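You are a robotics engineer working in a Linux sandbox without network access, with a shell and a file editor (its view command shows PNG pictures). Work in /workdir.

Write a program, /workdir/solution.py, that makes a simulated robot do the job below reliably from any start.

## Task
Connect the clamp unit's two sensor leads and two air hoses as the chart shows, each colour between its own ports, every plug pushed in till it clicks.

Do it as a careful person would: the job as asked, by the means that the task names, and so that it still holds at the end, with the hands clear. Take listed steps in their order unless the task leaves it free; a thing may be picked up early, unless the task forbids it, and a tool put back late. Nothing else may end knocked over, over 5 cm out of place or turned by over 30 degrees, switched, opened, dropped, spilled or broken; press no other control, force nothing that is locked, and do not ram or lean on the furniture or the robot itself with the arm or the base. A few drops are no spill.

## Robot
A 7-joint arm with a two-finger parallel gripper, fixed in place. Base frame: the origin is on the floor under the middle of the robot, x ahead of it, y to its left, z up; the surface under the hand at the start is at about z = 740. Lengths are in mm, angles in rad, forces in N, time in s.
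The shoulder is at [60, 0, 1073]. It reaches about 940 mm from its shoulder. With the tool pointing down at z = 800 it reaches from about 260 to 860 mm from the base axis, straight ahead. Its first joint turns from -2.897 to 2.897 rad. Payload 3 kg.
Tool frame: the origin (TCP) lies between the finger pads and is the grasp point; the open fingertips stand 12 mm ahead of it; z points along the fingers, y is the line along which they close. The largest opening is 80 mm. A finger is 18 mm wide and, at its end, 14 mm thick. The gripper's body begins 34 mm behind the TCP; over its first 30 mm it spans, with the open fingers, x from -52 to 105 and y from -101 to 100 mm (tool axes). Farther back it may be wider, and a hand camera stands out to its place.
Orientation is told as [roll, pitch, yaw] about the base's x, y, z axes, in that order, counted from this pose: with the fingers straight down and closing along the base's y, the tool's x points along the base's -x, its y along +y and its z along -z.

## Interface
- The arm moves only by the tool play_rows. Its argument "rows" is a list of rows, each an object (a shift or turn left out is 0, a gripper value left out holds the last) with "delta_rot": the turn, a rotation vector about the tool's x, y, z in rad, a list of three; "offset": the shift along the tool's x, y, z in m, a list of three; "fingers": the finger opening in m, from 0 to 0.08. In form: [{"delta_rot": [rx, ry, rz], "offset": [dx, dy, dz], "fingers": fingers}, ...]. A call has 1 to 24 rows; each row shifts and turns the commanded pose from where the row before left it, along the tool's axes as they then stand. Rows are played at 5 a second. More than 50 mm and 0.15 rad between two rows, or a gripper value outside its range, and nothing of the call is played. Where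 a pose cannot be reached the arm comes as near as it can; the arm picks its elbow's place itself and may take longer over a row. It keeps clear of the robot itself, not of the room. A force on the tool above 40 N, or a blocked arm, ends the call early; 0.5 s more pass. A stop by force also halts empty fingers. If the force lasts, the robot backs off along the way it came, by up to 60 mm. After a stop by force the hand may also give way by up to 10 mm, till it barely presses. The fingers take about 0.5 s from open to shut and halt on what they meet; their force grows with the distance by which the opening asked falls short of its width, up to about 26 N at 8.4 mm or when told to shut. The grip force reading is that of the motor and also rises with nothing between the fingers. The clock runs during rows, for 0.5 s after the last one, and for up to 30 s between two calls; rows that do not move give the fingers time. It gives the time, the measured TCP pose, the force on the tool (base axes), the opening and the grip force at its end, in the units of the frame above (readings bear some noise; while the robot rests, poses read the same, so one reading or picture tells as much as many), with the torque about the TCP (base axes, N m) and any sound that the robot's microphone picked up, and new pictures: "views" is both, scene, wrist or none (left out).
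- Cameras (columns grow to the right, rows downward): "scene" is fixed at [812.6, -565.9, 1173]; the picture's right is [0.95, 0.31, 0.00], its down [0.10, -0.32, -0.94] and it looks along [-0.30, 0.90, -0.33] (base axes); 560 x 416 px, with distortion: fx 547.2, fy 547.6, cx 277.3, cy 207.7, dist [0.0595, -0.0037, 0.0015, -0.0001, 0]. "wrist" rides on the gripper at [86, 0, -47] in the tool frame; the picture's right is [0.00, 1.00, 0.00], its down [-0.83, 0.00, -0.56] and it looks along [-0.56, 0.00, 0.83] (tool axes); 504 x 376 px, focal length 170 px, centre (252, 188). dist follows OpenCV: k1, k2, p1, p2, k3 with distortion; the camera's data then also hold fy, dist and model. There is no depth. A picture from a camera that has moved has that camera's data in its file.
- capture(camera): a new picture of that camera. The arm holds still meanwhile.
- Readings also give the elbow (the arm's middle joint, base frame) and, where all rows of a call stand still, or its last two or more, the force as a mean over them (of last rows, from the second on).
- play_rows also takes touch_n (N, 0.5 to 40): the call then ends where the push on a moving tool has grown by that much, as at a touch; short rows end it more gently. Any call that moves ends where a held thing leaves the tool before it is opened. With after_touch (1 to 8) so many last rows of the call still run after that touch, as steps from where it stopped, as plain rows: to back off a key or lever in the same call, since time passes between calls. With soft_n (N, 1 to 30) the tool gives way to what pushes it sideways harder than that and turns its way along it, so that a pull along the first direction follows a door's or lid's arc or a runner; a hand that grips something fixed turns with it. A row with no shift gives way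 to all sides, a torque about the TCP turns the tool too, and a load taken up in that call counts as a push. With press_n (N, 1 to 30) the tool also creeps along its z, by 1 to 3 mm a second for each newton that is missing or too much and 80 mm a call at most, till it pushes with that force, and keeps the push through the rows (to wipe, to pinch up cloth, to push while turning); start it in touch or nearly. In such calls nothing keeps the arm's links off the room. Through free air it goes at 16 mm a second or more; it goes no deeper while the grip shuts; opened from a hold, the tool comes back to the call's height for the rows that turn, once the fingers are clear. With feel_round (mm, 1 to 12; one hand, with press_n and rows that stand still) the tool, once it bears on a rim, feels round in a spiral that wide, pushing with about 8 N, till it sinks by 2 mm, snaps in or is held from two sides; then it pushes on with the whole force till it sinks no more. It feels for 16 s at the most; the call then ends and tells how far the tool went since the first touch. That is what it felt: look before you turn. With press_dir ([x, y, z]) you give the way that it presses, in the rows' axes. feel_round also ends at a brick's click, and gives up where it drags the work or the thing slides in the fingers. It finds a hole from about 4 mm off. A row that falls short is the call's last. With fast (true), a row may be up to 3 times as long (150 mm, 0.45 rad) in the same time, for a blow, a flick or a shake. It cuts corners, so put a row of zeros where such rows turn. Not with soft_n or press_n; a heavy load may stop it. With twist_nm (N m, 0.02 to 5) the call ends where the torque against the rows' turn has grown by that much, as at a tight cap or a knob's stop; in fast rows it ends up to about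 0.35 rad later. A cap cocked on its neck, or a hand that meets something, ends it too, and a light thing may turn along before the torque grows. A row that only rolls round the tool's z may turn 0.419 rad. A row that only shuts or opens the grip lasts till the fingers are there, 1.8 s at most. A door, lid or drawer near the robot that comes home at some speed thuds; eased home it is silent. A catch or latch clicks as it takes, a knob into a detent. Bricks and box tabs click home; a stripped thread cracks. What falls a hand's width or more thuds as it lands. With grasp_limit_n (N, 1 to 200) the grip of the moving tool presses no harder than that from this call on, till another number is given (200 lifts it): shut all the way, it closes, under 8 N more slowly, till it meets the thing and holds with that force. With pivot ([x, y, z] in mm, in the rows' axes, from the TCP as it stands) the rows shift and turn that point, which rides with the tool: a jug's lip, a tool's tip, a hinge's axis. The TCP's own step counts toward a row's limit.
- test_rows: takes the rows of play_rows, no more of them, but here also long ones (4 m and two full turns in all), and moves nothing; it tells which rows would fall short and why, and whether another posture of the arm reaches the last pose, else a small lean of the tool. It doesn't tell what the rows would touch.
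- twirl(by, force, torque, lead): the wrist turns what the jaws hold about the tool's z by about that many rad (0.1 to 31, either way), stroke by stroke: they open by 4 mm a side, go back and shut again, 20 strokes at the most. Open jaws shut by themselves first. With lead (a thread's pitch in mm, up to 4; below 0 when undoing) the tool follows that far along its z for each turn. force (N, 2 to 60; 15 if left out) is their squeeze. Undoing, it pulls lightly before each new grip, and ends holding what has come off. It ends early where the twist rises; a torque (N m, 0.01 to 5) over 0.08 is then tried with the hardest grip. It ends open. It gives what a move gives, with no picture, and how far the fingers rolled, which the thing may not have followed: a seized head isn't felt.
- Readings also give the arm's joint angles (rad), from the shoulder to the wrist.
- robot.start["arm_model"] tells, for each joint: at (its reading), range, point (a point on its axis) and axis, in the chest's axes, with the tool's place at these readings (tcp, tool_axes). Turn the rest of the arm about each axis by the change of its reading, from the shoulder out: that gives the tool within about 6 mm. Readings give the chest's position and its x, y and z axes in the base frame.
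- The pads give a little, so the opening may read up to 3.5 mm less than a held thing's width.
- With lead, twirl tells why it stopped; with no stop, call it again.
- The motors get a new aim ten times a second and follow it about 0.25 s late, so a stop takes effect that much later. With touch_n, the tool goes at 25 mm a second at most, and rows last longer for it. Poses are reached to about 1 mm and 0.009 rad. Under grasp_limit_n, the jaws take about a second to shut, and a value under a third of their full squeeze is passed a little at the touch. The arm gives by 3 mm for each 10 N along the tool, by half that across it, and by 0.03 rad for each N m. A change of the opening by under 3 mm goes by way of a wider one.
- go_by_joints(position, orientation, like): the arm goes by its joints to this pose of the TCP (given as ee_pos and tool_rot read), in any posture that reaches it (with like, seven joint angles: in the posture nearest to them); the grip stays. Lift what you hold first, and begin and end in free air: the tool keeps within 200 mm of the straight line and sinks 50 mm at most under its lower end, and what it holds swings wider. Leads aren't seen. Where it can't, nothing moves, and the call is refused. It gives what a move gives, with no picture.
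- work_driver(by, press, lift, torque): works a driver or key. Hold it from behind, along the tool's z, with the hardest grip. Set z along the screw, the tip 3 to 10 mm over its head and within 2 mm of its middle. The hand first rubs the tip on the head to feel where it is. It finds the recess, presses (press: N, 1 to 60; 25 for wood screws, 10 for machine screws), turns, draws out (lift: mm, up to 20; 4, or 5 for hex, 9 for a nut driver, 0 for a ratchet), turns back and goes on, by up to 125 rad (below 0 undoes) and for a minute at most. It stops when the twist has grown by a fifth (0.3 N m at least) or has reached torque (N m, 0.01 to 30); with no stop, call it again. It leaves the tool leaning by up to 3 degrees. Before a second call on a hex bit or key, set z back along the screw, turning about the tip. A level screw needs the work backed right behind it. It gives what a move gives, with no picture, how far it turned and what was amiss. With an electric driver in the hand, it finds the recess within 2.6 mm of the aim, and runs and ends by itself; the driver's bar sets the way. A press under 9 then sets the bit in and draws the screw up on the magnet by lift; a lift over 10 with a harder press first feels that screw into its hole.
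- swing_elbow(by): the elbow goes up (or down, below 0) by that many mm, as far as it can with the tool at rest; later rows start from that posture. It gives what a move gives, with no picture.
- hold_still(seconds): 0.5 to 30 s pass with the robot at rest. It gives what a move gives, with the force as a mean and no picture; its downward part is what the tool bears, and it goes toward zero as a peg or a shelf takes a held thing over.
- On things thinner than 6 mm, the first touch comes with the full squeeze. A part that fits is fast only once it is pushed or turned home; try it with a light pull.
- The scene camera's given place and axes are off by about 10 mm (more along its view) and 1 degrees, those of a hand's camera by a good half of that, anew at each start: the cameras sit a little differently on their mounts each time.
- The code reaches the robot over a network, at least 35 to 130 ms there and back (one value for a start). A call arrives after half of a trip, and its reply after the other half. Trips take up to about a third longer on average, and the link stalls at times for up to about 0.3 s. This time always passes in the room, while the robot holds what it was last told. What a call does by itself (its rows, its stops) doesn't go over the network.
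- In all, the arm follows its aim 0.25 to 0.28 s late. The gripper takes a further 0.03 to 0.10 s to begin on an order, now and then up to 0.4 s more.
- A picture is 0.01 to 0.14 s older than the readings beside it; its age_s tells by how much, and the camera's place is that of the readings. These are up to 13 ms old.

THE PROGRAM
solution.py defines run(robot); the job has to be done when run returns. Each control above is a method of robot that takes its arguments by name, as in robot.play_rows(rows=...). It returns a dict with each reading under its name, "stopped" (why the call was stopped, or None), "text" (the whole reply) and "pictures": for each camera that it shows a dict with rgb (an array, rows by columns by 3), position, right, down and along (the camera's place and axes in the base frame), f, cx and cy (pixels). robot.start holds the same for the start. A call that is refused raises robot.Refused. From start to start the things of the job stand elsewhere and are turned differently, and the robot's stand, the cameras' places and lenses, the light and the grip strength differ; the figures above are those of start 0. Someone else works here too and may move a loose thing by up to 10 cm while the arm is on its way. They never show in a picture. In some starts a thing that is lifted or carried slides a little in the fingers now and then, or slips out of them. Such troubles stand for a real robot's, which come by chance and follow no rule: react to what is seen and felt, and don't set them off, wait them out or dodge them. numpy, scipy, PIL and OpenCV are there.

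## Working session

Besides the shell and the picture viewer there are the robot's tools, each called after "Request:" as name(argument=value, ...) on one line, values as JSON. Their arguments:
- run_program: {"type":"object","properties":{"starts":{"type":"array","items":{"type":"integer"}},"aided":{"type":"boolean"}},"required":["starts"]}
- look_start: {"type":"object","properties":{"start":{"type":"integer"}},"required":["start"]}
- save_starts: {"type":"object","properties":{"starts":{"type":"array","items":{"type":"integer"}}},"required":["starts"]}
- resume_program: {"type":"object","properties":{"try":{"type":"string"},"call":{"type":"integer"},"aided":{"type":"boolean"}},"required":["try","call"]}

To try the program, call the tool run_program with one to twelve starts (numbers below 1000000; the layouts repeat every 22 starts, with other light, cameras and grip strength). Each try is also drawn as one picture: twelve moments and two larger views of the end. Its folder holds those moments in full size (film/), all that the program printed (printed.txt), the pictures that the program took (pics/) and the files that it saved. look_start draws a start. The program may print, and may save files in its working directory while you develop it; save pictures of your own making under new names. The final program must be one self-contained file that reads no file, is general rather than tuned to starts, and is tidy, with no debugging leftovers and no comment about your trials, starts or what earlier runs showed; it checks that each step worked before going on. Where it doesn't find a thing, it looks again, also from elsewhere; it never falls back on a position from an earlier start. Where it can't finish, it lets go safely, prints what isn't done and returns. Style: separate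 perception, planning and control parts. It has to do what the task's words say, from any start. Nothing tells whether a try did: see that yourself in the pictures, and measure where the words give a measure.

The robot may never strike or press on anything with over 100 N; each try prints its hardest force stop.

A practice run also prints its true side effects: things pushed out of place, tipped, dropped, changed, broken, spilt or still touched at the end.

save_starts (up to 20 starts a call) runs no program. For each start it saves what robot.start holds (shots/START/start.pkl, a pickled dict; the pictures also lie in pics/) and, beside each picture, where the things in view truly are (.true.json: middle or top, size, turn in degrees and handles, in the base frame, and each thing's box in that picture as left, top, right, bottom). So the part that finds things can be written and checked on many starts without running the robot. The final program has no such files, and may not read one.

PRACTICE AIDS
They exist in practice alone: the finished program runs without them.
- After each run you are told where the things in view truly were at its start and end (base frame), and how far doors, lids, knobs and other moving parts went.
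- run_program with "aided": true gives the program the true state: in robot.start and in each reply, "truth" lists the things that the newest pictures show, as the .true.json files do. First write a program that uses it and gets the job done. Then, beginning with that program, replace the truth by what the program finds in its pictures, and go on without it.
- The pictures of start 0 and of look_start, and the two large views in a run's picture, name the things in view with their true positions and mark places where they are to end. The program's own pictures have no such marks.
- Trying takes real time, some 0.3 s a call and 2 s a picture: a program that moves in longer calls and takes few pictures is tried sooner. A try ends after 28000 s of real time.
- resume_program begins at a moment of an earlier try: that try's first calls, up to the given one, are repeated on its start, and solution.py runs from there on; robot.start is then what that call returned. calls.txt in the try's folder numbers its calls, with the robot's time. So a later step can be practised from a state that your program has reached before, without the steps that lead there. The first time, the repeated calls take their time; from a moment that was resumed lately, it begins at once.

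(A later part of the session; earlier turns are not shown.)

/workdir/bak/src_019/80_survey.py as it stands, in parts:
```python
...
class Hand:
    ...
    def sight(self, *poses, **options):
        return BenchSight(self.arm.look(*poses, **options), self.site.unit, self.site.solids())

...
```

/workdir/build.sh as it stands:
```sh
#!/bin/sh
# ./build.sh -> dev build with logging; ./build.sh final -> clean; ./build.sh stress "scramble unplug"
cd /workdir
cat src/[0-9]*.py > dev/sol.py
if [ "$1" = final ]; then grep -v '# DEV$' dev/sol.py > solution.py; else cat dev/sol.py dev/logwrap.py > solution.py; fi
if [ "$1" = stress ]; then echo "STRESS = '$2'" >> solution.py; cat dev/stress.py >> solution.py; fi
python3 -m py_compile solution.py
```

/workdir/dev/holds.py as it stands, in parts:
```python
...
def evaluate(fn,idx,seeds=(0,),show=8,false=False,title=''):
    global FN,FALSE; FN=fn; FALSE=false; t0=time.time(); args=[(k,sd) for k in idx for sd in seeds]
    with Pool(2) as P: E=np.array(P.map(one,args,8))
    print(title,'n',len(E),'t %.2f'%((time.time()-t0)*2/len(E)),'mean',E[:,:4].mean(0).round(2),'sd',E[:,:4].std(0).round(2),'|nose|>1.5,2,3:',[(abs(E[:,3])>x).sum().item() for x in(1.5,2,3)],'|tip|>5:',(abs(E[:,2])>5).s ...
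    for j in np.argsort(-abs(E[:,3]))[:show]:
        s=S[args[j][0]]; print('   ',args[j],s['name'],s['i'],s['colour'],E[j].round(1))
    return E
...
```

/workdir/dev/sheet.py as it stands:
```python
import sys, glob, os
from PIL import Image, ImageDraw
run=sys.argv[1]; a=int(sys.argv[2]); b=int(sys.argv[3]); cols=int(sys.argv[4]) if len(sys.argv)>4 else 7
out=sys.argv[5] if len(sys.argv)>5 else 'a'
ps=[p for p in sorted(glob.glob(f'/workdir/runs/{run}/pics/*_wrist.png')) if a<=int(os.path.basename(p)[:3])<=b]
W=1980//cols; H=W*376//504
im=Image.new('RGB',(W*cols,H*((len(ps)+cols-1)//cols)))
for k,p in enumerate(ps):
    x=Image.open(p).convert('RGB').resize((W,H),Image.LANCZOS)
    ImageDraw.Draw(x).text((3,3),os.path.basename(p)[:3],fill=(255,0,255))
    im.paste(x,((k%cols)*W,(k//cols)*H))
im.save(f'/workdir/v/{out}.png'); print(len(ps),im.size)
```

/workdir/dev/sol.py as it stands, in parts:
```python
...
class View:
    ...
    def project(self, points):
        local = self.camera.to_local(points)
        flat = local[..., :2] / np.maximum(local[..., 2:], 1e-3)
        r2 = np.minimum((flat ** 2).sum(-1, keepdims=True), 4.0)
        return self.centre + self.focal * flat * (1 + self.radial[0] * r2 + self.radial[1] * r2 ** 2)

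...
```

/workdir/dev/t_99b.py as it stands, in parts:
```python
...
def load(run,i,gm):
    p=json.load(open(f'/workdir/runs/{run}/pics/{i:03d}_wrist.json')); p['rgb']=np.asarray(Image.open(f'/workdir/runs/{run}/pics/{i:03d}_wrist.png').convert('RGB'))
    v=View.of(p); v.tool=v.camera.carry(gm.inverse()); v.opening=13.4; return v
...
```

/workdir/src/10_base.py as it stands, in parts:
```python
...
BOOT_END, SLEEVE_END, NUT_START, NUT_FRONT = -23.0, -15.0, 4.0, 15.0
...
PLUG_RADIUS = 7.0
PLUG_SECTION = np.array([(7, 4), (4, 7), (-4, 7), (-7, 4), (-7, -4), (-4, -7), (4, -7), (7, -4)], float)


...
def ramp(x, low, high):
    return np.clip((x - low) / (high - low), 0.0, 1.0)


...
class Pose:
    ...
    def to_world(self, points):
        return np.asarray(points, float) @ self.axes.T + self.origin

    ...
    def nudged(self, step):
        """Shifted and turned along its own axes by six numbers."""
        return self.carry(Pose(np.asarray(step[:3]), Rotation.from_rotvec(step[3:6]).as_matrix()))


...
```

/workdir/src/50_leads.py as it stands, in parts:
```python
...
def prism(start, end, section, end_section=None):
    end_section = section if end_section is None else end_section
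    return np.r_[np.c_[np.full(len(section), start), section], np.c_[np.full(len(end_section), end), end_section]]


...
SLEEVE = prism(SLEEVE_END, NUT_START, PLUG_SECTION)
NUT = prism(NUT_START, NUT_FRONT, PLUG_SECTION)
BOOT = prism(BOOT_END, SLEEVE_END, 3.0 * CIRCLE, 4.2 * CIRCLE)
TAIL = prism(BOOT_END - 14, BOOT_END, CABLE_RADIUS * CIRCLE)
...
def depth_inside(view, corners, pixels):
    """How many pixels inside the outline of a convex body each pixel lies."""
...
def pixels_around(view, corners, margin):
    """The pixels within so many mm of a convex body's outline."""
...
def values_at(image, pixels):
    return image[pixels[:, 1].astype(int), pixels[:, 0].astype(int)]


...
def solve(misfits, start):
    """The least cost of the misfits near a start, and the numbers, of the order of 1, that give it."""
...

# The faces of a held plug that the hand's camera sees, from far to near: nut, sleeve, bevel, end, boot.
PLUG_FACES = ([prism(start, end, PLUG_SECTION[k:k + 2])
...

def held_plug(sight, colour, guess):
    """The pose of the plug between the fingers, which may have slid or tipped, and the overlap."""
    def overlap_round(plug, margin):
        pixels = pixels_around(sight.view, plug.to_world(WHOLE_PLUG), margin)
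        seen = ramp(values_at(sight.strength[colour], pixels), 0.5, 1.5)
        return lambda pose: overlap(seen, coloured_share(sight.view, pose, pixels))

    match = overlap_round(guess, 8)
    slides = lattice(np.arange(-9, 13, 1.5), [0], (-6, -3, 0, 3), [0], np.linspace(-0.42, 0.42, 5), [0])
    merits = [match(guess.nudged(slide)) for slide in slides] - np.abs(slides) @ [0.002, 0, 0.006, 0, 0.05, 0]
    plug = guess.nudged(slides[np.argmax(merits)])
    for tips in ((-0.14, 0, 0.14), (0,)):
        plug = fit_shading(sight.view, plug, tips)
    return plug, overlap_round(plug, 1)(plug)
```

```bash
cd /workdir/dev && python3 - <<'E'
p='/workdir/src/50_leads.py'
s=open(p).read()
a=s.index("# The faces of a held plug that the hand's camera sees")
new='''def plug_faces(width):
    """The faces of a plug held at this width, from far to near: three of the nut, then six that are coloured."""
    section = ROLLED_SECTION if width > ROLLED_WIDTH else PLUG_SECTION
    sides = [prism(start, end, section[k:k + 2])
             for start, end in ((NUT_START - 0.8, NUT_FRONT - 0.7), (SLEEVE_END + 1, NUT_START - 0.8))
             for k in range(3)]
    return sides + [prism(SLEEVE_END + 1, SLEEVE_END + 1, section), prism(SLEEVE_END, SLEEVE_END, section * 6 / 7), BOOT]


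def fit_shading(sight, colour, guess, tips, outline_weight):
    """Moves a plug so that each of its faces, and each sector round it, is evenly shaded.

    Its coloured faces should also fill the colour that is seen. The fit starts from each of the tips in turn.
    """
    def pose(x):
        return guess.nudged([3 * x[0], 0.5 * x[1], 2 * x[2], 0, 0.15 * x[3], 0])

    def misfits(x):
        layers, plug = sectors, pose(x)
        for face in faces:
            cover = ramp(depth_inside(view, plug.to_world(face), pixels), -1, 1)[:, None]
            layers = np.c_[layers * (1 - cover), cover]
        outline = layers[:, -6:].sum(1) - coloured
        layers = np.c_[layers, layers[:, -6:-3] * down[:, None] / 15]     # the fingers shade the sleeve
        shades = np.linalg.solve(layers.T @ layers + 0.01 * np.eye(layers.shape[1]), layers.T @ seen)
        return np.r_[8 * (layers @ shades - seen).ravel(), outline_weight * outline, x]

    view, faces = sight.view, plug_faces(sight.view.opening)
    pixels = pixels_around(view, guess.to_world(np.r_[SLEEVE, NUT]), 1.5)
    pixels = pixels[depth_inside(view, guess.to_world(TAIL * [1, 1.6, 1.6]), pixels) < 0]
    coloured = ramp(values_at(sight.strength[colour], pixels), 0.5, 1.5)
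    seen = values_at(view.rgb, pixels)
    seen = seen / max(np.percentile(seen.max(1), 80), 1.0)
    across, down = (pixels - view.project(guess.to_world([-5, 0, 0]))).T
    sectors = np.eye(10)[np.round(np.arctan2(across, down) * 10 / (2 * np.pi)).astype(int) % 10]
    fits = [solve(misfits, np.array([0, 0, 0, tip / 0.15])) for tip in tips]
    return pose(min(fits, key=lambda fit: fit[0])[1])


'''
b=s.index("def held_plug(")
s=s[:a]+new+s[b:]
s=s.replace('''    for tips in ((-0.14, 0, 0.14), (0,)):
        plug = fit_shading(sight.view, plug, tips)
''','''    for tips, outline_weight in (((-0.14, 0, 0.14), 8), ((0,), 2)):
        plug = fit_shading(sight, colour, plug, tips, outline_weight)
''')
s=s.replace('''    return sides + [prism(SLEEVE_END + 1, SLEEVE_END + 1, section), prism(SLEEVE_END, SLEEVE_END, section * 6 / 7), BOOT]
''','''    bevel, end = prism(SLEEVE_END + 1, SLEEVE_END + 1, section), prism(SLEEVE_END, SLEEVE_END, section * 6 / 7)
    return sides + [bevel, end, BOOT]
''')
open(p,'w').write(s)
p='/workdir/src/10_base.py'
s=open(p).read()
old="PLUG_SECTION = np.array([(7, 4), (4, 7), (-4, 7), (-7, 4), (-7, -4), (-4, -7), (4, -7), (7, -4)], float)\n"
assert old in s
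s=s.replace(old,old+"ROLLED_SECTION = np.sign(PLUG_SECTION) * np.where(np.abs(PLUG_SECTION) > 5, 7.8, 2.1)   # rolled by 45 degrees\nROLLED_WIDTH = 14.2                     # the fingers are wider than this on a rolled plug\n")
open(p,'w').write(s)
E
cd .. && ./build.sh && cd dev && cat > t_h6.py <<'E'
from holds import *
op=np.array([s['view'].opening for s in S]); idx=np.nonzero(op>14.2)[0]
for n in ('E_base','E_new'):
    N=np.load(n+'.npy')[idx]; print(n,N[:,:4].mean(0).round(2),N[:,:4].std(0).round(2),[(abs(N[:,3])>x).sum() for x in (1.5,2,3)])
evaluate(held_plug,idx,show=8,title='rolled')
evaluate(held_plug,[959,960,961,572,156,168,403],show=8,title='check')
E
OMP_NUM_THREADS=1 OPENBLAS_NUM_THREADS=1 python3 t_h6.py
```

```text
E_base [ 3.87 -1.44  4.83  0.71] [1.97 1.25 3.38 1.63] [np.int64(11), np.int64(9), np.int64(3)]
E_new [-0.74  1.08 -2.78 -0.23] [1.31 0.86 4.75 2.29] [np.int64(11), np.int64(6), np.int64(2)]
rolled n 32 t 2.72 mean [-0.    0.13 -0.11  0.08] sd [1.83 0.7  4.04 1.95] |nose|>1.5,2,3: [3, 3, 2] |tip|>5: 3
    (np.int64(430), 0) 018_start2 370 yellow [ 7.7  1.  18.7  9.   0.7  0.1 -2.   0.5]
    (np.int64(933), 0) 027_start8 236 red [ -2.9   0.5 -11.1  -4.9   0.9  -0.    1.2   0.3]
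    (np.int64(377), 0) 018_start1 349 yellow [ 4.5 -2.5  0.4 -2.2  0.9  1.9 -2.9  1.9]
    (np.int64(315), 0) 016_start9 100 red [-1.   1.   0.9  1.4  0.9 -4.1 -4.9  2.1]
    (np.int64(563), 0) 020_start3 315 yellow [ 0.4 -0.9 -1.  -1.3  0.9 -0.9 -2.1  2. ]
    (np.int64(544), 0) 020_start16 195 blue [-0.1  0.7  0.7  1.1  0.9  0.  -0.1  0.7]
    (np.int64(169), 0) 012_start3 42 yellow [-2.7  1.3 -6.3 -1.1  0.9 -7.  -3.   1.1]
    (np.int64(529), 0) 020_start12 369 green [-0.2  1.2 -0.2  1.1  0.9 -0.3 -2.1  0. ]
check n 7 t 4.41 mean [-1.    0.44 -1.84 -0.48] sd [1.25 0.76 3.51 1.83] |nose|>1.5,2,3: [1, 1, 1] |tip|>5: 1
    (572, 0) 020_start8 204 blue [-2.7 -0.1 -9.8 -4.9  0.9  0.1  0.6  0.8]
    (403, 0) 018_start17 69 green [ 0.1  0.5  1.1  1.   0.9 -2.   1.9  1.1]
    (156, 0) 012_start16 96 blue [-3.   2.2 -3.4  0.5  0.9  2.   1.8  0.6]
    (959, 0) 028_start99 54 green [ 0.4 -0.2 -0.1 -0.2  0.9  1.1  5.1 -0. ]
    (168, 0) 012_start3 37 yellow [-0.6  0.3 -0.3  0.2  0.8  0.  -1.2  0.8]
    (961, 0) 028_start99 124 yellow [-0.2  0.   0.2  0.1  0.9  2.   2.1  0.7]
    (960, 0) 028_start99 82 yellow [-0.9  0.3 -0.5  0.   0.9  0.5  2.6  0.7]
```

```bash
cd /workdir && cp -r src bak/src_030; grep -E "chosen|trouble|pinch|tug|ends colour=blue" runs/027_start18/notes.txt | awk '$1>150' | cut -c1-150 | tail -n 75
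```

```text
152 pinch short=-0.00 width=3.00 pitch=0.00 at=(-226,-36,-33d) to=(-161,-81,-35d)
158 chosen colour=yellow kind=Grasp rise= cost=0.00
174 chosen colour=yellow kind=Drag rise=0.00 cost=48.46
181 pinch short=-0.20 width=2.70 pitch=0.00 at=(-27,-114,26d) to=(-63,-167,-22d)
187 chosen colour=yellow kind=Grasp rise= cost=0.00
204 ends colour=blue at=(447,-6,12d) (530,16,6d) covered=8 step=Grasp cost=30.45 landing=[460.0,-135.0] port=valve A
204 chosen colour=blue kind=Grasp rise= cost=30.45
221 ends colour=blue at=(325,-37,-35d) covered=0 step=Drag cost=43.82 landing=None port=
221 chosen colour=blue kind=Drag rise=0.00 cost=43.82
229 pinch short=4.40 width=0.00 pitch=0.00 at=(266,-111,21d) to=(303,-202,4d)
229 trouble text=the cable was missed
233 ends colour=blue at=(324,-41,-37d) covered=0 step=Drag cost=53.05 landing=None port=
233 chosen colour=blue kind=Drag rise=0.00 cost=53.05
241 pinch short=3.00 width=0.00 pitch=0.00 at=(270,-141,6d) to=(311,-208,1d)
241 trouble text=the cable was missed
249 tug colour=blue instead=254.47 cost=219.54 rise=0.00
249 ends colour=blue at=(323,-47,-63d) covered=0 step=Drag cost=219.54 landing=None port=
249 chosen colour=blue kind=Drag rise=0.00 cost=219.54
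256 pinch short=0.20 width=2.90 pitch=0.00 at=(241,-161,170d) to=(156,-131,127d)
267 tug colour=blue instead=inf cost=258.76 rise=0.00
267 ends colour=blue at=(285,-56,-85d) covered=0 step=Drag cost=258.76 landing=None port=
267 chosen colour=blue kind=Drag rise=0.00 cost=258.76
274 pinch short=-0.30 width=3.10 pitch=0.00 at=(137,-140,61d) to=(185,-155,146d)
286 tug colour=blue instead=555.57 cost=247.26 rise=0.00
286 ends colour=blue at=(262,-52,-76d) covered=0 step=Drag cost=247.26 landing=None port=
286 chosen colour=blue kind=Drag rise=0.00 cost=247.26
293 pinch short=-0.60 width=3.00 pitch=0.00 at=(148,-163,45d) to=(287,-146,95d)
300 ends colour=blue at=(263,-27,-60d) covered=0 step=Drag cost=131.02 landing=None port=
300 chosen colour=blue kind=Drag rise=0.00 cost=131.02
308 pinch short=4.30 width=0.10 pitch=0.00 at=(150,-121,-18d) to=(200,-196,51d)
308 trouble text=the cable was missed
317 tug colour=blue instead=685.43 cost=269.45 rise=0.00
317 ends colour=blue at=(263,-27,-60d) covered=0 step=Drag cost=269.45 landing=None port=
317 chosen colour=blue kind=Drag rise=0.00 cost=269.45
324 pinch short=-0.20 width=2.70 pitch=0.00 at=(196,-148,145d) to=(232,-113,145d)
332 ends colour=blue at=(265,-17,-71d) covered=0 step=Drag cost=176.84 landing=None port=
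332 chosen colour=blue kind=Drag rise=0.00 cost=176.84
339 pinch short=-0.30 width=3.10 pitch=0.00 at=(162,-143,40d) to=(123,-134,30d)
346 chosen colour=red kind=Grasp rise= cost=0.00
363 chosen colour=red kind=Grasp rise= cost=0.00
382 ends colour=blue at=(237,-22,-72d) covered=0 step=Drag cost=169.96 landing=None port=
382 chosen colour=blue kind=Drag rise=0.00 cost=169.96
389 pinch short=-0.20 width=2.90 pitch=0.00 at=(144,-140,35d) to=(175,-165,54d)
399 ends colour=blue at=(237,-26,-54d) covered=0 step=Drag cost=161.54 landing=None port=
399 chosen colour=blue kind=Drag rise=0.00 cost=161.54
406 pinch short=0.10 width=3.00 pitch=0.00 at=(163,-153,25d) to=(125,-167,21d)
416 ends colour=blue at=(173,-34,-22d) covered=0 step=Drag cost=112.80 landing=None port=
416 chosen colour=blue kind=Drag rise=0.00 cost=112.80
423 pinch short=-0.10 width=2.80 pitch=0.00 at=(177,-171,49d) to=(199,-205,57d)
433 ends colour=blue at=(103,-67,29d) covered=3 step=Drag cost=133.53 landing=None port=
433 chosen colour=blue kind=Drag rise=0.00 cost=133.53
440 pinch short=-0.20 width=2.70 pitch=0.00 at=(198,-185,67d) to=(237,-176,77d)
451 ends colour=blue at=(116,-84,42d) covered=2 step=Drag cost=113.84 landing=None port=
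451 chosen colour=blue kind=Drag rise=0.00 cost=113.84
458 pinch short=-0.20 width=2.80 pitch=0.00 at=(165,-132,41d) to=(184,-194,24d)
469 ends colour=blue at=(135,-120,44d) covered=0 step=Drag cost=132.81 landing=None port=
469 chosen colour=blue kind=Drag rise=0.00 cost=132.81
476 pinch short=-0.40 width=2.60 pitch=0.00 at=(181,-163,53d) to=(169,-202,28d)
487 ends colour=blue at=(125,-137,51d) covered=0 step=Grasp cost=119.94 landing=None port=cylinder 2
487 chosen colour=blue kind=Grasp rise= cost=119.94
```

```bash
cd /workdir && python3 dev/sheet.py 027_start18 235 420 6 a
```

```text
48 (1980, 1968)
```

View /workdir/v/a.png

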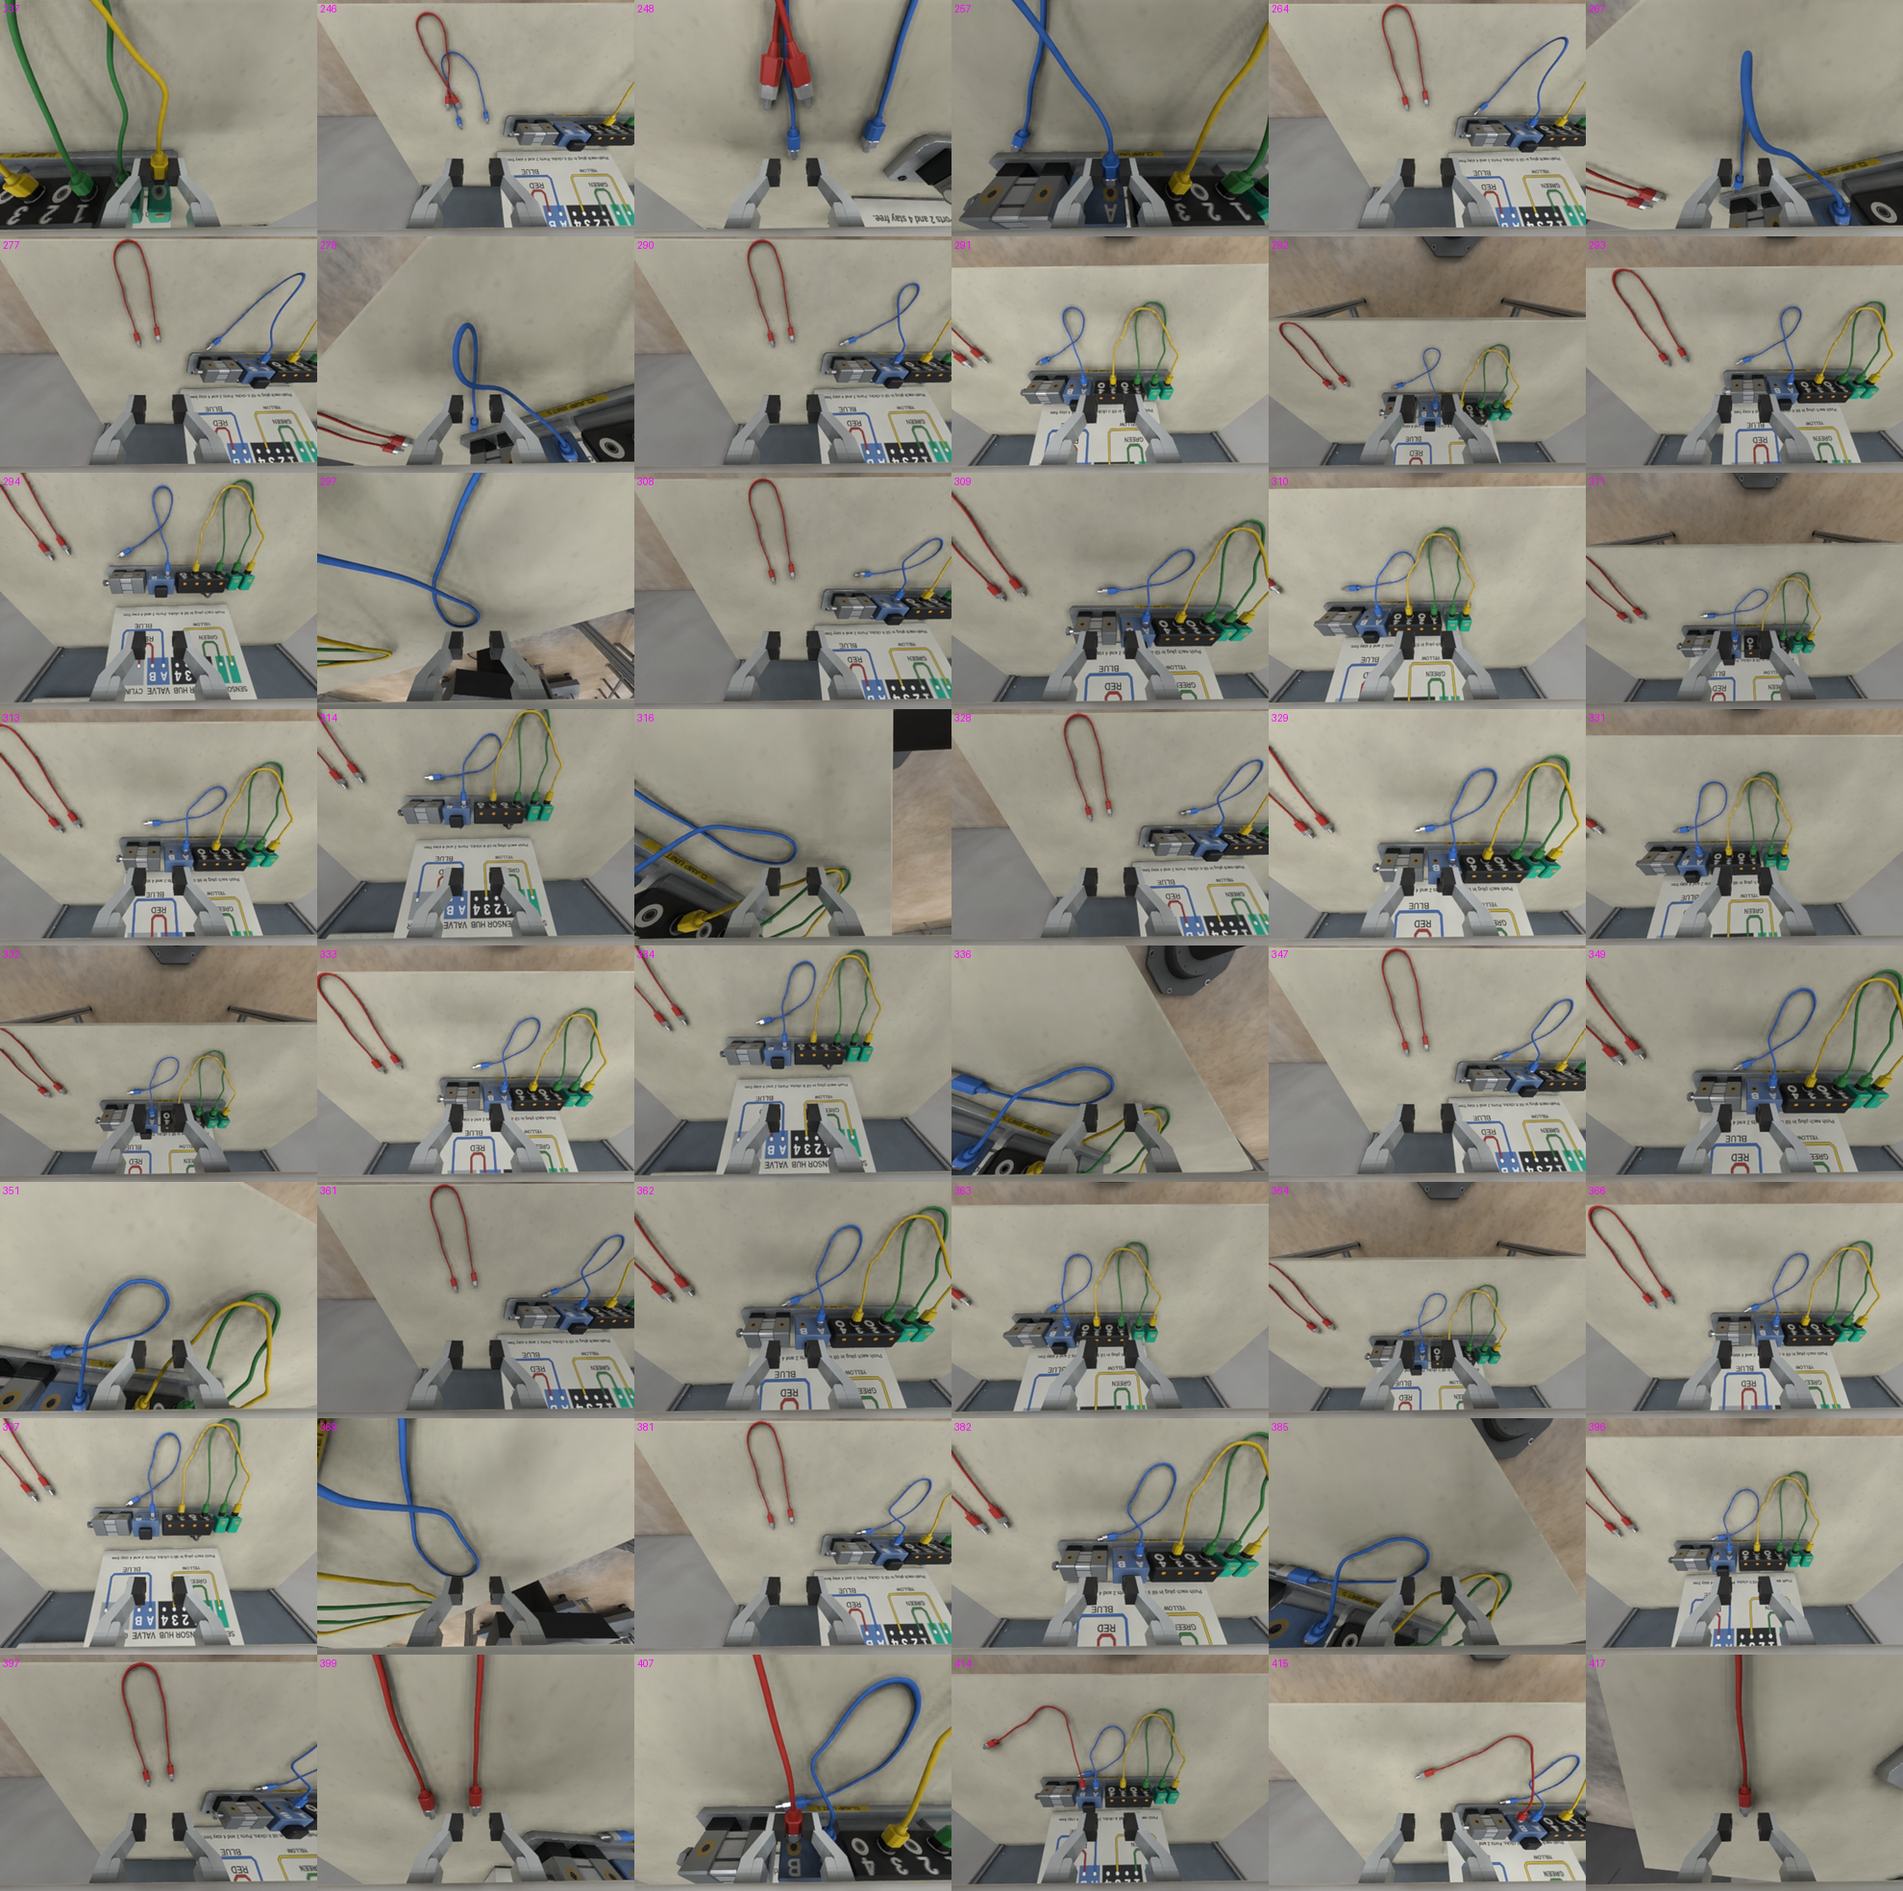

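Request:
run_program(starts=[101,102,103,104,105,107,108,109,110,111,112,113], aided=true)

```text
start 101: the program ran to its end; ended at 640 s after 192 calls; force stops 0; side effects: none; picture: runs/030_start101/film.png
truly, at the start (base frame, mm): yellow sensor lead middle [315.0, 667.0, 743.0]; yellow sensor plug middle [406.0, 730.0, 747.0], turned -69.0 degrees; yellow sensor plug middle [424.0, 683.0, 747.0], turned -69.0 degrees; green sensor lead middle [321.0, 537.0, 743.0]; green sensor plug middle [394.0, 620.0, 747.0], turned -54.0 degrees; green sensor plug middle [423.0, 580.0, 747.0], turned -54.0 degrees; blue air hose middle [763.0, 199.0, 743.0]; blue air plug middle [856.0, 266.0, 747.0], turned -72.0 degrees; blue air plug middle [871.0, 219.0, 747.0], turned -72.0 degrees; red air hose middle [756.0, 10.0, 743.0]; red air plug middle [802.0, 112.0, 747.0], turned -37.0 degrees; red air plug middle [841.0, 82.0, 747.0], turned -37.0 degrees
truly, at the end (base frame, mm): yellow sensor lead middle [393.0, 345.0, 771.0]; yellow sensor plug middle [419.0, 459.0, 792.0], turned -45.0 degrees; yellow sensor plug middle [517.0, 361.0, 792.0], turned -45.0 degrees; green sensor lead middle [384.0, 346.0, 767.0]; green sensor plug middle [443.0, 435.0, 792.0], turned -45.0 degrees; green sensor plug middle [474.0, 403.0, 791.0], turned -45.0 degrees; blue air hose middle [547.0, 187.0, 770.0]; blue air plug middle [569.0, 311.0, 792.0], turned -45.0 degrees; blue air plug middle [664.0, 217.0, 792.0], turned -45.0 degrees; red air hose middle [533.0, 200.0, 766.0]; red air plug middle [593.0, 287.0, 792.0], turned -45.0 degrees; red air plug middle [623.0, 258.0, 792.0], turned -45.0 degrees; wiring chart middle [709.0, 521.0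, 873.0], turned -40.0 degrees
All eight plugs have clicked into their ports.

start 102: the program ran to its end; ended at 556 s after 187 calls; force stops 0; side effects: none; picture: runs/030_start102/film.png
truly, at the start (base frame, mm): yellow sensor lead middle [285.0, 576.0, 743.0]; yellow sensor plug middle [293.0, 686.0, 747.0], turned -17.0 degrees; yellow sensor plug middle [340.0, 672.0, 747.0], turned -17.0 degrees; green sensor lead middle [394.0, 603.0, 743.0]; green sensor plug middle [480.0, 672.0, 747.0], turned -64.0 degrees; green sensor plug middle [502.0, 628.0, 747.0], turned -64.0 degrees; blue air hose middle [649.0, 95.0, 743.0]; blue air plug middle [676.0, 204.0, 747.0], turned -27.0 degrees; blue air plug middle [721.0, 181.0, 747.0], turned -27.0 degrees; red air hose middle [744.0, 14.0, 743.0]; red air plug middle [821.0, 96.0, 747.0], turned -57.0 degrees; red air plug middle [849.0, 54.0, 747.0], turned -57.0 degrees
truly, at the end (base frame, mm): yellow sensor lead middle [431.0, 375.0, 768.0]; yellow sensor plug middle [454.0, 494.0, 792.0], turned -45.0 degrees; yellow sensor plug middle [552.0, 397.0, 792.0], turned -45.0 degrees; green sensor lead middle [486.0, 370.0, 770.0]; green sensor plug middle [479.0, 470.0, 792.0], turned -44.0 degrees; green sensor plug middle [510.0, 439.0, 792.0], turned -45.0 degrees; blue air hose middle [580.0, 227.0, 768.0]; blue air plug middle [604.0, 347.0, 792.0], turned -46.0 degrees; blue air plug middle [699.0, 252.0, 792.0], turned -45.0 degrees; red air hose middle [569.0, 232.0, 768.0]; red air plug middle [628.0, 323.0, 792.0], turned -45.0 degrees; red air plug middle [658.0, 293.0, 792.0], turned -45.0 degrees; wiring chart middle [756.0, 518.0, 873.0], turned -37.0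 degrees
All eight plugs have clicked into their ports.

start 103: the program ran to its end; ended at 630 s after 207 calls; force stops 0; side effects: none; picture: runs/030_start103/film.png
truly, at the start (base frame, mm): yellow sensor lead middle [226.0, 464.0, 743.0]; yellow sensor plug middle [293.0, 554.0, 747.0], turned -50.0 degrees; yellow sensor plug middle [325.0, 511.0, 747.0], turned -46.0 degrees; green sensor lead middle [317.0, 485.0, 744.0]; green sensor plug middle [381.0, 572.0, 747.0], turned -51.0 degrees; green sensor plug middle [415.0, 537.0, 747.0], turned -49.0 degrees; blue air hose middle [553.0, 126.0, 743.0]; blue air plug middle [647.0, 188.0, 747.0], turned -70.0 degrees; blue air plug middle [665.0, 141.0, 747.0], turned -70.0 degrees; red air hose middle [742.0, -7.0, 743.0]; red air plug middle [783.0, 97.0, 747.0], turned -35.0 degrees; red air plug middle [824.0, 69.0, 747.0], turned -35.0 degrees
truly, at the end (base frame, mm): yellow sensor lead middle [396.0, 341.0, 766.0]; yellow sensor plug middle [419.0, 459.0, 792.0], turned -46.0 degrees; yellow sensor plug middle [517.0, 361.0, 792.0], turned -45.0 degrees; green sensor lead middle [387.0, 346.0, 769.0]; green sensor plug middle [443.0, 435.0, 792.0], turned -45.0 degrees; green sensor plug middle [474.0, 404.0, 792.0], turned -45.0 degrees; blue air hose middle [543.0, 192.0, 768.0]; blue air plug middle [569.0, 312.0, 792.0], turned -45.0 degrees; blue air plug middle [663.0, 217.0, 792.0], turned -45.0 degrees; red air hose middle [534.0, 197.0, 769.0]; red air plug middle [593.0, 287.0, 792.0], turned -45.0 degrees; red air plug middle [622.0, 258.0, 792.0], turned -45.0 degrees; wiring chart middle [683.0, 516.0, 873.0], turned -38.0 degrees
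All eight plugs have clicked into their ports.

start 104: the program ran to its end; ended at 497 s after 151 calls; force stops 0; side effects: none; picture: runs/030_start104/film.png
truly, at the start (base frame, mm): yellow sensor lead middle [161.0, 676.0, 743.0]; yellow sensor plug middle [249.0, 743.0, 747.0], turned -66.0 degrees; yellow sensor plug middle [270.0, 697.0, 747.0], turned -66.0 degrees; green sensor lead middle [273.0, 453.0, 743.0]; green sensor plug middle [293.0, 561.0, 747.0], turned -24.0 degrees; green sensor plug middle [339.0, 541.0, 747.0], turned -24.0 degrees; blue air hose middle [742.0, 220.0, 746.0]; blue air plug middle [792.0, 320.0, 747.0], turned -41.0 degrees; blue air plug middle [831.0, 289.0, 747.0], turned -43.0 degrees; red air hose middle [776.0, 223.0, 744.0]; red air plug middle [880.0, 264.0, 747.0], turned -82.0 degrees; red air plug middle [889.0, 213.0, 747.0], turned -81.0 degrees
truly, at the end (base frame, mm): yellow sensor lead middle [360.0, 445.0, 770.0]; yellow sensor plug middle [384.0, 565.0, 792.0], turned -45.0 degrees; yellow sensor plug middle [481.0, 467.0, 792.0], turned -45.0 degrees; green sensor lead middle [350.0, 451.0, 768.0]; green sensor plug middle [408.0, 541.0, 792.0], turned -45.0 degrees; green sensor plug middle [439.0, 510.0, 792.0], turned -45.0 degrees; blue air hose middle [510.0, 299.0, 764.0]; blue air plug middle [533.0, 418.0, 792.0], turned -45.0 degrees; blue air plug middle [628.0, 323.0, 792.0], turned -45.0 degrees; red air hose middle [493.0, 308.0, 772.0]; red air plug middle [557.0, 393.0, 792.0], turned 102.0 degrees; red air plug middle [587.0, 364.0, 792.0], turned -45.0 degrees; wiring chart middle [721.0, 609.0, 873.0], turned -29.0 degrees
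All eight plugs have clicked into their ports.

start 105: the program ran to its end; ended at 657 s after 198 calls; force stops 0; side effects: none; picture: runs/030_start105/film.png
truly, at the start (base frame, mm): yellow sensor lead middle [265.0, 559.0, 745.0]; yellow sensor plug middle [272.0, 669.0, 747.0], turned -17.0 degrees; yellow sensor plug middle [320.0, 655.0, 747.0], turned -17.0 degrees; green sensor lead middle [268.0, 567.0, 744.0]; green sensor plug middle [370.0, 606.0, 747.0], turned -83.0 degrees; green sensor plug middle [379.0, 557.0, 747.0], turned -83.0 degrees; blue air hose middle [551.0, 26.0, 743.0]; blue air plug middle [632.0, 104.0, 747.0], turned -59.0 degrees; blue air plug middle [658.0, 61.0, 747.0], turned -59.0 degrees; red air hose middle [846.0, -11.0, 743.0]; red air plug middle [836.0, 101.0, 747.0], turned -8.0 degrees; red air plug middle [886.0, 94.0, 747.0], turned -8.0 degrees
truly, at the end (base frame, mm): yellow sensor lead middle [361.0, 306.0, 766.0]; yellow sensor plug middle [383.0, 424.0, 792.0], turned -47.0 degrees; yellow sensor plug middle [481.0, 326.0, 792.0], turned -45.0 degrees; green sensor lead middle [351.0, 310.0, 774.0]; green sensor plug middle [408.0, 399.0, 792.0], turned -45.0 degrees; green sensor plug middle [439.0, 368.0, 792.0], turned -117.0 degrees; blue air hose middle [511.0, 156.0, 768.0]; blue air plug middle [533.0, 276.0, 792.0], turned -45.0 degrees; blue air plug middle [628.0, 181.0, 792.0], turned -45.0 degrees; red air hose middle [498.0, 163.0, 768.0]; red air plug middle [557.0, 252.0, 792.0], turned -45.0 degrees; red air plug middle [587.0, 222.0, 792.0], turned -45.0 degrees; wiring chart middle [718.0, 419.0, 873.0], turned -51.0 degrees
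Setback: the plug sits badly in the fingers
All eight plugs have clicked into their ports.

start 107: the program ran to its end; ended at 476 s after 173 calls; force stops 0; side effects: none; picture: runs/030_start107/film.png
truly, at the start (base frame, mm): yellow sensor lead middle [186.0, 543.0, 743.0]; yellow sensor plug middle [242.0, 638.0, 747.0], turned -43.0 degrees; yellow sensor plug middle [278.0, 604.0, 747.0], turned -43.0 degrees; green sensor lead middle [254.0, 466.0, 743.0]; green sensor plug middle [302.0, 566.0, 747.0], turned -39.0 degrees; green sensor plug middle [341.0, 535.0, 747.0], turned -39.0 degrees; blue air hose middle [453.0, 330.0, 743.0]; blue air plug middle [557.0, 369.0, 747.0], turned -83.0 degrees; blue air plug middle [565.0, 320.0, 747.0], turned -82.0 degrees; red air hose middle [676.0, 64.0, 743.0]; red air plug middle [719.0, 168.0, 747.0], turned -36.0 degrees; red air plug middle [759.0, 139.0, 747.0], turned -36.0 degrees
truly, at the end (base frame, mm): yellow sensor lead middle [326.0, 482.0, 772.0]; yellow sensor plug middle [348.0, 600.0, 792.0], turned -45.0 degrees; yellow sensor plug middle [446.0, 503.0, 792.0], turned -45.0 degrees; green sensor lead middle [315.0, 486.0, 767.0]; green sensor plug middle [373.0, 576.0, 792.0], turned -44.0 degrees; green sensor plug middle [403.0, 545.0, 792.0], turned -45.0 degrees; blue air hose middle [473.0, 333.0, 768.0]; blue air plug middle [498.0, 453.0, 792.0], turned -46.0 degrees; blue air plug middle [593.0, 358.0, 792.0], turned -44.0 degrees; red air hose middle [462.0, 340.0, 769.0]; red air plug middle [522.0, 429.0, 792.0], turned -45.0 degrees; red air plug middle [552.0, 399.0, 792.0], turned -45.0 degrees; wiring chart middle [660.0, 722.0, 873.0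], turned -50.0 degrees
All eight plugs have clicked into their ports.

start 108: the program ran to its end; ended at 549 s after 188 calls; force stops 0; side effects: none; picture: runs/030_start108/film.png
truly, at the start (base frame, mm): yellow sensor lead middle [215.0, 595.0, 743.0]; yellow sensor plug middle [294.0, 672.0, 747.0], turned -59.0 degrees; yellow sensor plug middle [320.0, 630.0, 747.0], turned -59.0 degrees; green sensor lead middle [332.0, 351.0, 743.0]; green sensor plug middle [362.0, 457.0, 747.0], turned -29.0 degrees; green sensor plug middle [406.0, 434.0, 747.0], turned -29.0 degrees; blue air hose middle [574.0, 93.0, 743.0]; blue air plug middle [638.0, 185.0, 747.0], turned -48.0 degrees; blue air plug middle [672.0, 148.0, 747.0], turned -48.0 degrees; red air hose middle [747.0, 47.0, 743.0]; red air plug middle [847.0, 97.0, 747.0], turned -77.0 degrees; red air plug middle [859.0, 48.0, 747.0], turned -77.0 degrees
truly, at the end (base frame, mm): yellow sensor lead middle [395.0, 339.0, 771.0]; yellow sensor plug middle [419.0, 459.0, 792.0], turned -45.0 degrees; yellow sensor plug middle [517.0, 361.0, 792.0], turned -45.0 degrees; green sensor lead middle [386.0, 345.0, 768.0]; green sensor plug middle [443.0, 435.0, 792.0], turned -45.0 degrees; green sensor plug middle [474.0, 403.0, 792.0], turned -45.0 degrees; blue air hose middle [545.0, 192.0, 768.0]; blue air plug middle [569.0, 312.0, 792.0], turned -46.0 degrees; blue air plug middle [664.0, 217.0, 792.0], turned -45.0 degrees; red air hose middle [534.0, 197.0, 768.0]; red air plug middle [593.0, 288.0, 792.0], turned -45.0 degrees; red air plug middle [622.0, 258.0, 792.0], turned -45.0 degrees; wiring chart middle [742.0, 445.0, 873.0], turned -47.0 degrees
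All eight plugs have clicked into their ports.

start 109: the program ran to its end; ended at 622 s after 216 calls; force stops 0; side effects: none; picture: runs/030_start109/film.png
truly, at the start (base frame, mm): yellow sensor lead middle [298.0, 649.0, 743.0]; yellow sensor plug middle [397.0, 699.0, 747.0], turned -77.0 degrees; yellow sensor plug middle [408.0, 650.0, 747.0], turned -77.0 degrees; green sensor lead middle [270.0, 418.0, 743.0]; green sensor plug middle [306.0, 522.0, 747.0], turned -32.0 degrees; green sensor plug middle [348.0, 496.0, 747.0], turned -32.0 degrees; blue air hose middle [627.0, 119.0, 743.0]; blue air plug middle [673.0, 222.0, 747.0], turned -37.0 degrees; blue air plug middle [713.0, 192.0, 747.0], turned -37.0 degrees; red air hose middle [710.0, -37.0, 743.0]; red air plug middle [731.0, 73.0, 747.0], turned -24.0 degrees; red air plug middle [777.0, 53.0, 747.0], turned -24.0 degrees
truly, at the end (base frame, mm): yellow sensor lead middle [360.0, 374.0, 770.0]; yellow sensor plug middle [383.0, 494.0, 792.0], turned -46.0 degrees; yellow sensor plug middle [481.0, 396.0, 792.0], turned -45.0 degrees; green sensor lead middle [350.0, 380.0, 767.0]; green sensor plug middle [408.0, 470.0, 791.0], turned -45.0 degrees; green sensor plug middle [439.0, 439.0, 792.0], turned -45.0 degrees; blue air hose middle [511.0, 226.0, 768.0]; blue air plug middle [534.0, 347.0, 792.0], turned -45.0 degrees; blue air plug middle [628.0, 252.0, 792.0], turned -45.0 degrees; red air hose middle [497.0, 234.0, 768.0]; red air plug middle [558.0, 323.0, 792.0], turned -45.0 degrees; red air plug middle [587.0, 293.0, 792.0], turned -45.0 degrees; wiring chart middle [798.0, 498.0, 873.0], turned -32.0 degrees
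Setback: the arm stopped in row 3: the held thing left the tool
All eight plugs have clicked into their ports.

start 110: the program ran to its end; ended at 496 s after 173 calls; force stops 0; side effects: none; picture: runs/030_start110/film.png
truly, at the start (base frame, mm): yellow sensor lead middle [201.0, 440.0, 743.0]; yellow sensor plug middle [269.0, 528.0, 747.0], turned -51.0 degrees; yellow sensor plug middle [301.0, 489.0, 747.0], turned -51.0 degrees; green sensor lead middle [316.0, 317.0, 743.0]; green sensor plug middle [353.0, 421.0, 747.0], turned -32.0 degrees; green sensor plug middle [395.0, 394.0, 747.0], turned -32.0 degrees; blue air hose middle [573.0, 127.0, 743.0]; blue air plug middle [676.0, 171.0, 747.0], turned -80.0 degrees; blue air plug middle [685.0, 122.0, 747.0], turned -80.0 degrees; red air hose middle [772.0, 54.0, 743.0]; red air plug middle [826.0, 153.0, 747.0], turned -42.0 degrees; red air plug middle [863.0, 120.0, 747.0], turned -42.0 degrees
truly, at the end (base frame, mm): yellow sensor lead middle [431.0, 304.0, 771.0]; yellow sensor plug middle [454.0, 424.0, 792.0], turned -46.0 degrees; yellow sensor plug middle [552.0, 326.0, 792.0], turned -45.0 degrees; green sensor lead middle [421.0, 310.0, 768.0]; green sensor plug middle [478.0, 399.0, 792.0], turned -45.0 degrees; green sensor plug middle [510.0, 368.0, 792.0], turned -45.0 degrees; blue air hose middle [579.0, 157.0, 767.0]; blue air plug middle [604.0, 276.0, 792.0], turned -46.0 degrees; blue air plug middle [699.0, 181.0, 792.0], turned -45.0 degrees; red air hose middle [568.0, 163.0, 768.0]; red air plug middle [628.0, 252.0, 792.0], turned -45.0 degrees; red air plug middle [658.0, 222.0, 792.0], turned -44.0 degrees; wiring chart middle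 [795.0, 427.0, 873.0], turned -53.0 degrees
All eight plugs have clicked into their ports.

start 111: the program ran to its end; ended at 530 s after 175 calls; force stops 0; side effects: none; picture: runs/030_start111/film.png
truly, at the start (base frame, mm): yellow sensor lead middle [130.0, 620.0, 743.0]; yellow sensor plug middle [210.0, 697.0, 747.0], turned -59.0 degrees; yellow sensor plug middle [236.0, 653.0, 747.0], turned -59.0 degrees; green sensor lead middle [180.0, 428.0, 743.0]; green sensor plug middle [268.0, 495.0, 747.0], turned -66.0 degrees; green sensor plug middle [289.0, 449.0, 747.0], turned -66.0 degrees; blue air hose middle [613.0, -12.0, 744.0]; blue air plug middle [618.0, 100.0, 747.0], turned -14.0 degrees; blue air plug middle [665.0, 89.0, 747.0], turned -17.0 degrees; red air hose middle [662.0, 0.0, 743.0]; red air plug middle [750.0, 70.0, 747.0], turned -65.0 degrees; red air plug middle [771.0, 24.0, 747.0], turned -63.0 degrees; wiring chart middle [694.0, 468.0, 873.0], turned -63.0 degrees
truly, at the end (base frame, mm): yellow sensor lead middle [325.0, 339.0, 771.0]; yellow sensor plug middle [348.0, 459.0, 792.0], turned -45.0 degrees; yellow sensor plug middle [446.0, 361.0, 792.0], turned -45.0 degrees; green sensor lead middle [315.0, 346.0, 768.0]; green sensor plug middle [372.0, 435.0, 792.0], turned -45.0 degrees; green sensor plug middle [403.0, 404.0, 792.0], turned -45.0 degrees; blue air hose middle [473.0, 193.0, 765.0]; blue air plug middle [498.0, 312.0, 792.0], turned -46.0 degrees; blue air plug middle [593.0, 217.0, 792.0], turned -45.0 degrees; red air hose middle [463.0, 197.0, 768.0]; red air plug middle [522.0, 288.0, 792.0], turned -45.0 degrees; red air plug middle [552.0, 258.0, 792.0],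 turned -45.0 degrees; wiring chart middle [694.0, 468.0, 873.0], turned -63.0 degrees
All eight plugs have clicked into their ports.

start 112: the program ran to its end; ended at 639 s after 209 calls; force stops 0; side effects: none; picture: runs/030_start112/film.png
truly, at the start (base frame, mm): yellow sensor lead middle [172.0, 462.0, 744.0]; yellow sensor plug middle [221.0, 563.0, 747.0], turned -35.0 degrees; yellow sensor plug middle [249.0, 537.0, 747.0], turned -35.0 degrees; green sensor lead middle [227.0, 433.0, 744.0]; green sensor plug middle [316.0, 499.0, 747.0], turned -65.0 degrees; green sensor plug middle [334.0, 454.0, 747.0], turned -68.0 degrees; blue air hose middle [484.0, 82.0, 743.0]; blue air plug middle [584.0, 132.0, 747.0], turned -76.0 degrees; blue air plug middle [596.0, 84.0, 747.0], turned -76.0 degrees; red air hose middle [703.0, -113.0, 743.0]; red air plug middle [752.0, -12.0, 747.0], turned -39.0 degrees; red air plug middle [791.0, -43.0, 747.0], turned -39.0 degrees
truly, at the end (base frame, mm): yellow sensor lead middle [363.0, 304.0, 765.0]; yellow sensor plug middle [384.0, 423.0, 792.0], turned -45.0 degrees; yellow sensor plug middle [481.0, 326.0, 792.0], turned -45.0 degrees; green sensor lead middle [350.0, 310.0, 767.0]; green sensor plug middle [408.0, 399.0, 792.0], turned -45.0 degrees; green sensor plug middle [439.0, 368.0, 792.0], turned -45.0 degrees; blue air hose middle [508.0, 157.0, 767.0]; blue air plug middle [533.0, 276.0, 792.0], turned -46.0 degrees; blue air plug middle [628.0, 181.0, 792.0], turned -45.0 degrees; red air hose middle [497.0, 163.0, 769.0]; red air plug middle [558.0, 252.0, 792.0], turned -45.0 degrees; red air plug middle [587.0, 222.0, 792.0], turned -45.0 degrees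; wiring chart middle [740.0, 415.0, 873.0], turned -39.0 degrees
Setback: the cable was missed
All eight plugs have clicked into their ports.

start 113: the program ran to its end; ended at 640 s after 179 calls; force stops 0; side effects: none; picture: runs/030_start113/film.png
truly, at the start (base frame, mm): yellow sensor lead middle [143.0, 674.0, 744.0]; yellow sensor plug middle [226.0, 750.0, 747.0], turned -64.0 degrees; yellow sensor plug middle [255.0, 689.0, 747.0], turned -66.0 degrees; green sensor lead middle [226.0, 694.0, 743.0]; green sensor plug middle [323.0, 746.0, 747.0], turned -73.0 degrees; green sensor plug middle [335.0, 698.0, 747.0], turned -75.0 degrees; blue air hose middle [660.0, 229.0, 743.0]; blue air plug middle [742.0, 307.0, 747.0], turned -59.0 degrees; blue air plug middle [767.0, 264.0, 747.0], turned -59.0 degrees; red air hose middle [712.0, 32.0, 743.0]; red air plug middle [748.0, 138.0, 747.0], turned -32.0 degrees; red air plug middle [790.0, 112.0, 747.0], turned -32.0 degrees
truly, at the end (base frame, mm): yellow sensor lead middle [357.0, 451.0, 767.0]; yellow sensor plug middle [384.0, 565.0, 792.0], turned -131.0 degrees; yellow sensor plug middle [481.0, 467.0, 792.0], turned -46.0 degrees; green sensor lead middle [355.0, 453.0, 771.0]; green sensor plug middle [439.0, 510.0, 792.0], turned -111.0 degrees; green sensor plug middle [408.0, 540.0, 792.0], turned -44.0 degrees; blue air hose middle [513.0, 330.0, 774.0]; blue air plug middle [533.0, 418.0, 792.0], turned -45.0 degrees; blue air plug middle [628.0, 323.0, 792.0], turned -45.0 degrees; red air hose middle [497.0, 303.0, 771.0]; red air plug middle [557.0, 394.0, 792.0], turned -45.0 degrees; red air plug middle [587.0, 364.0, 792.0], turned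 -45.0 degrees; wiring chart middle [781.0, 599.0, 873.0], turned -52.0 degrees
All eight plugs have clicked into their ports.
```

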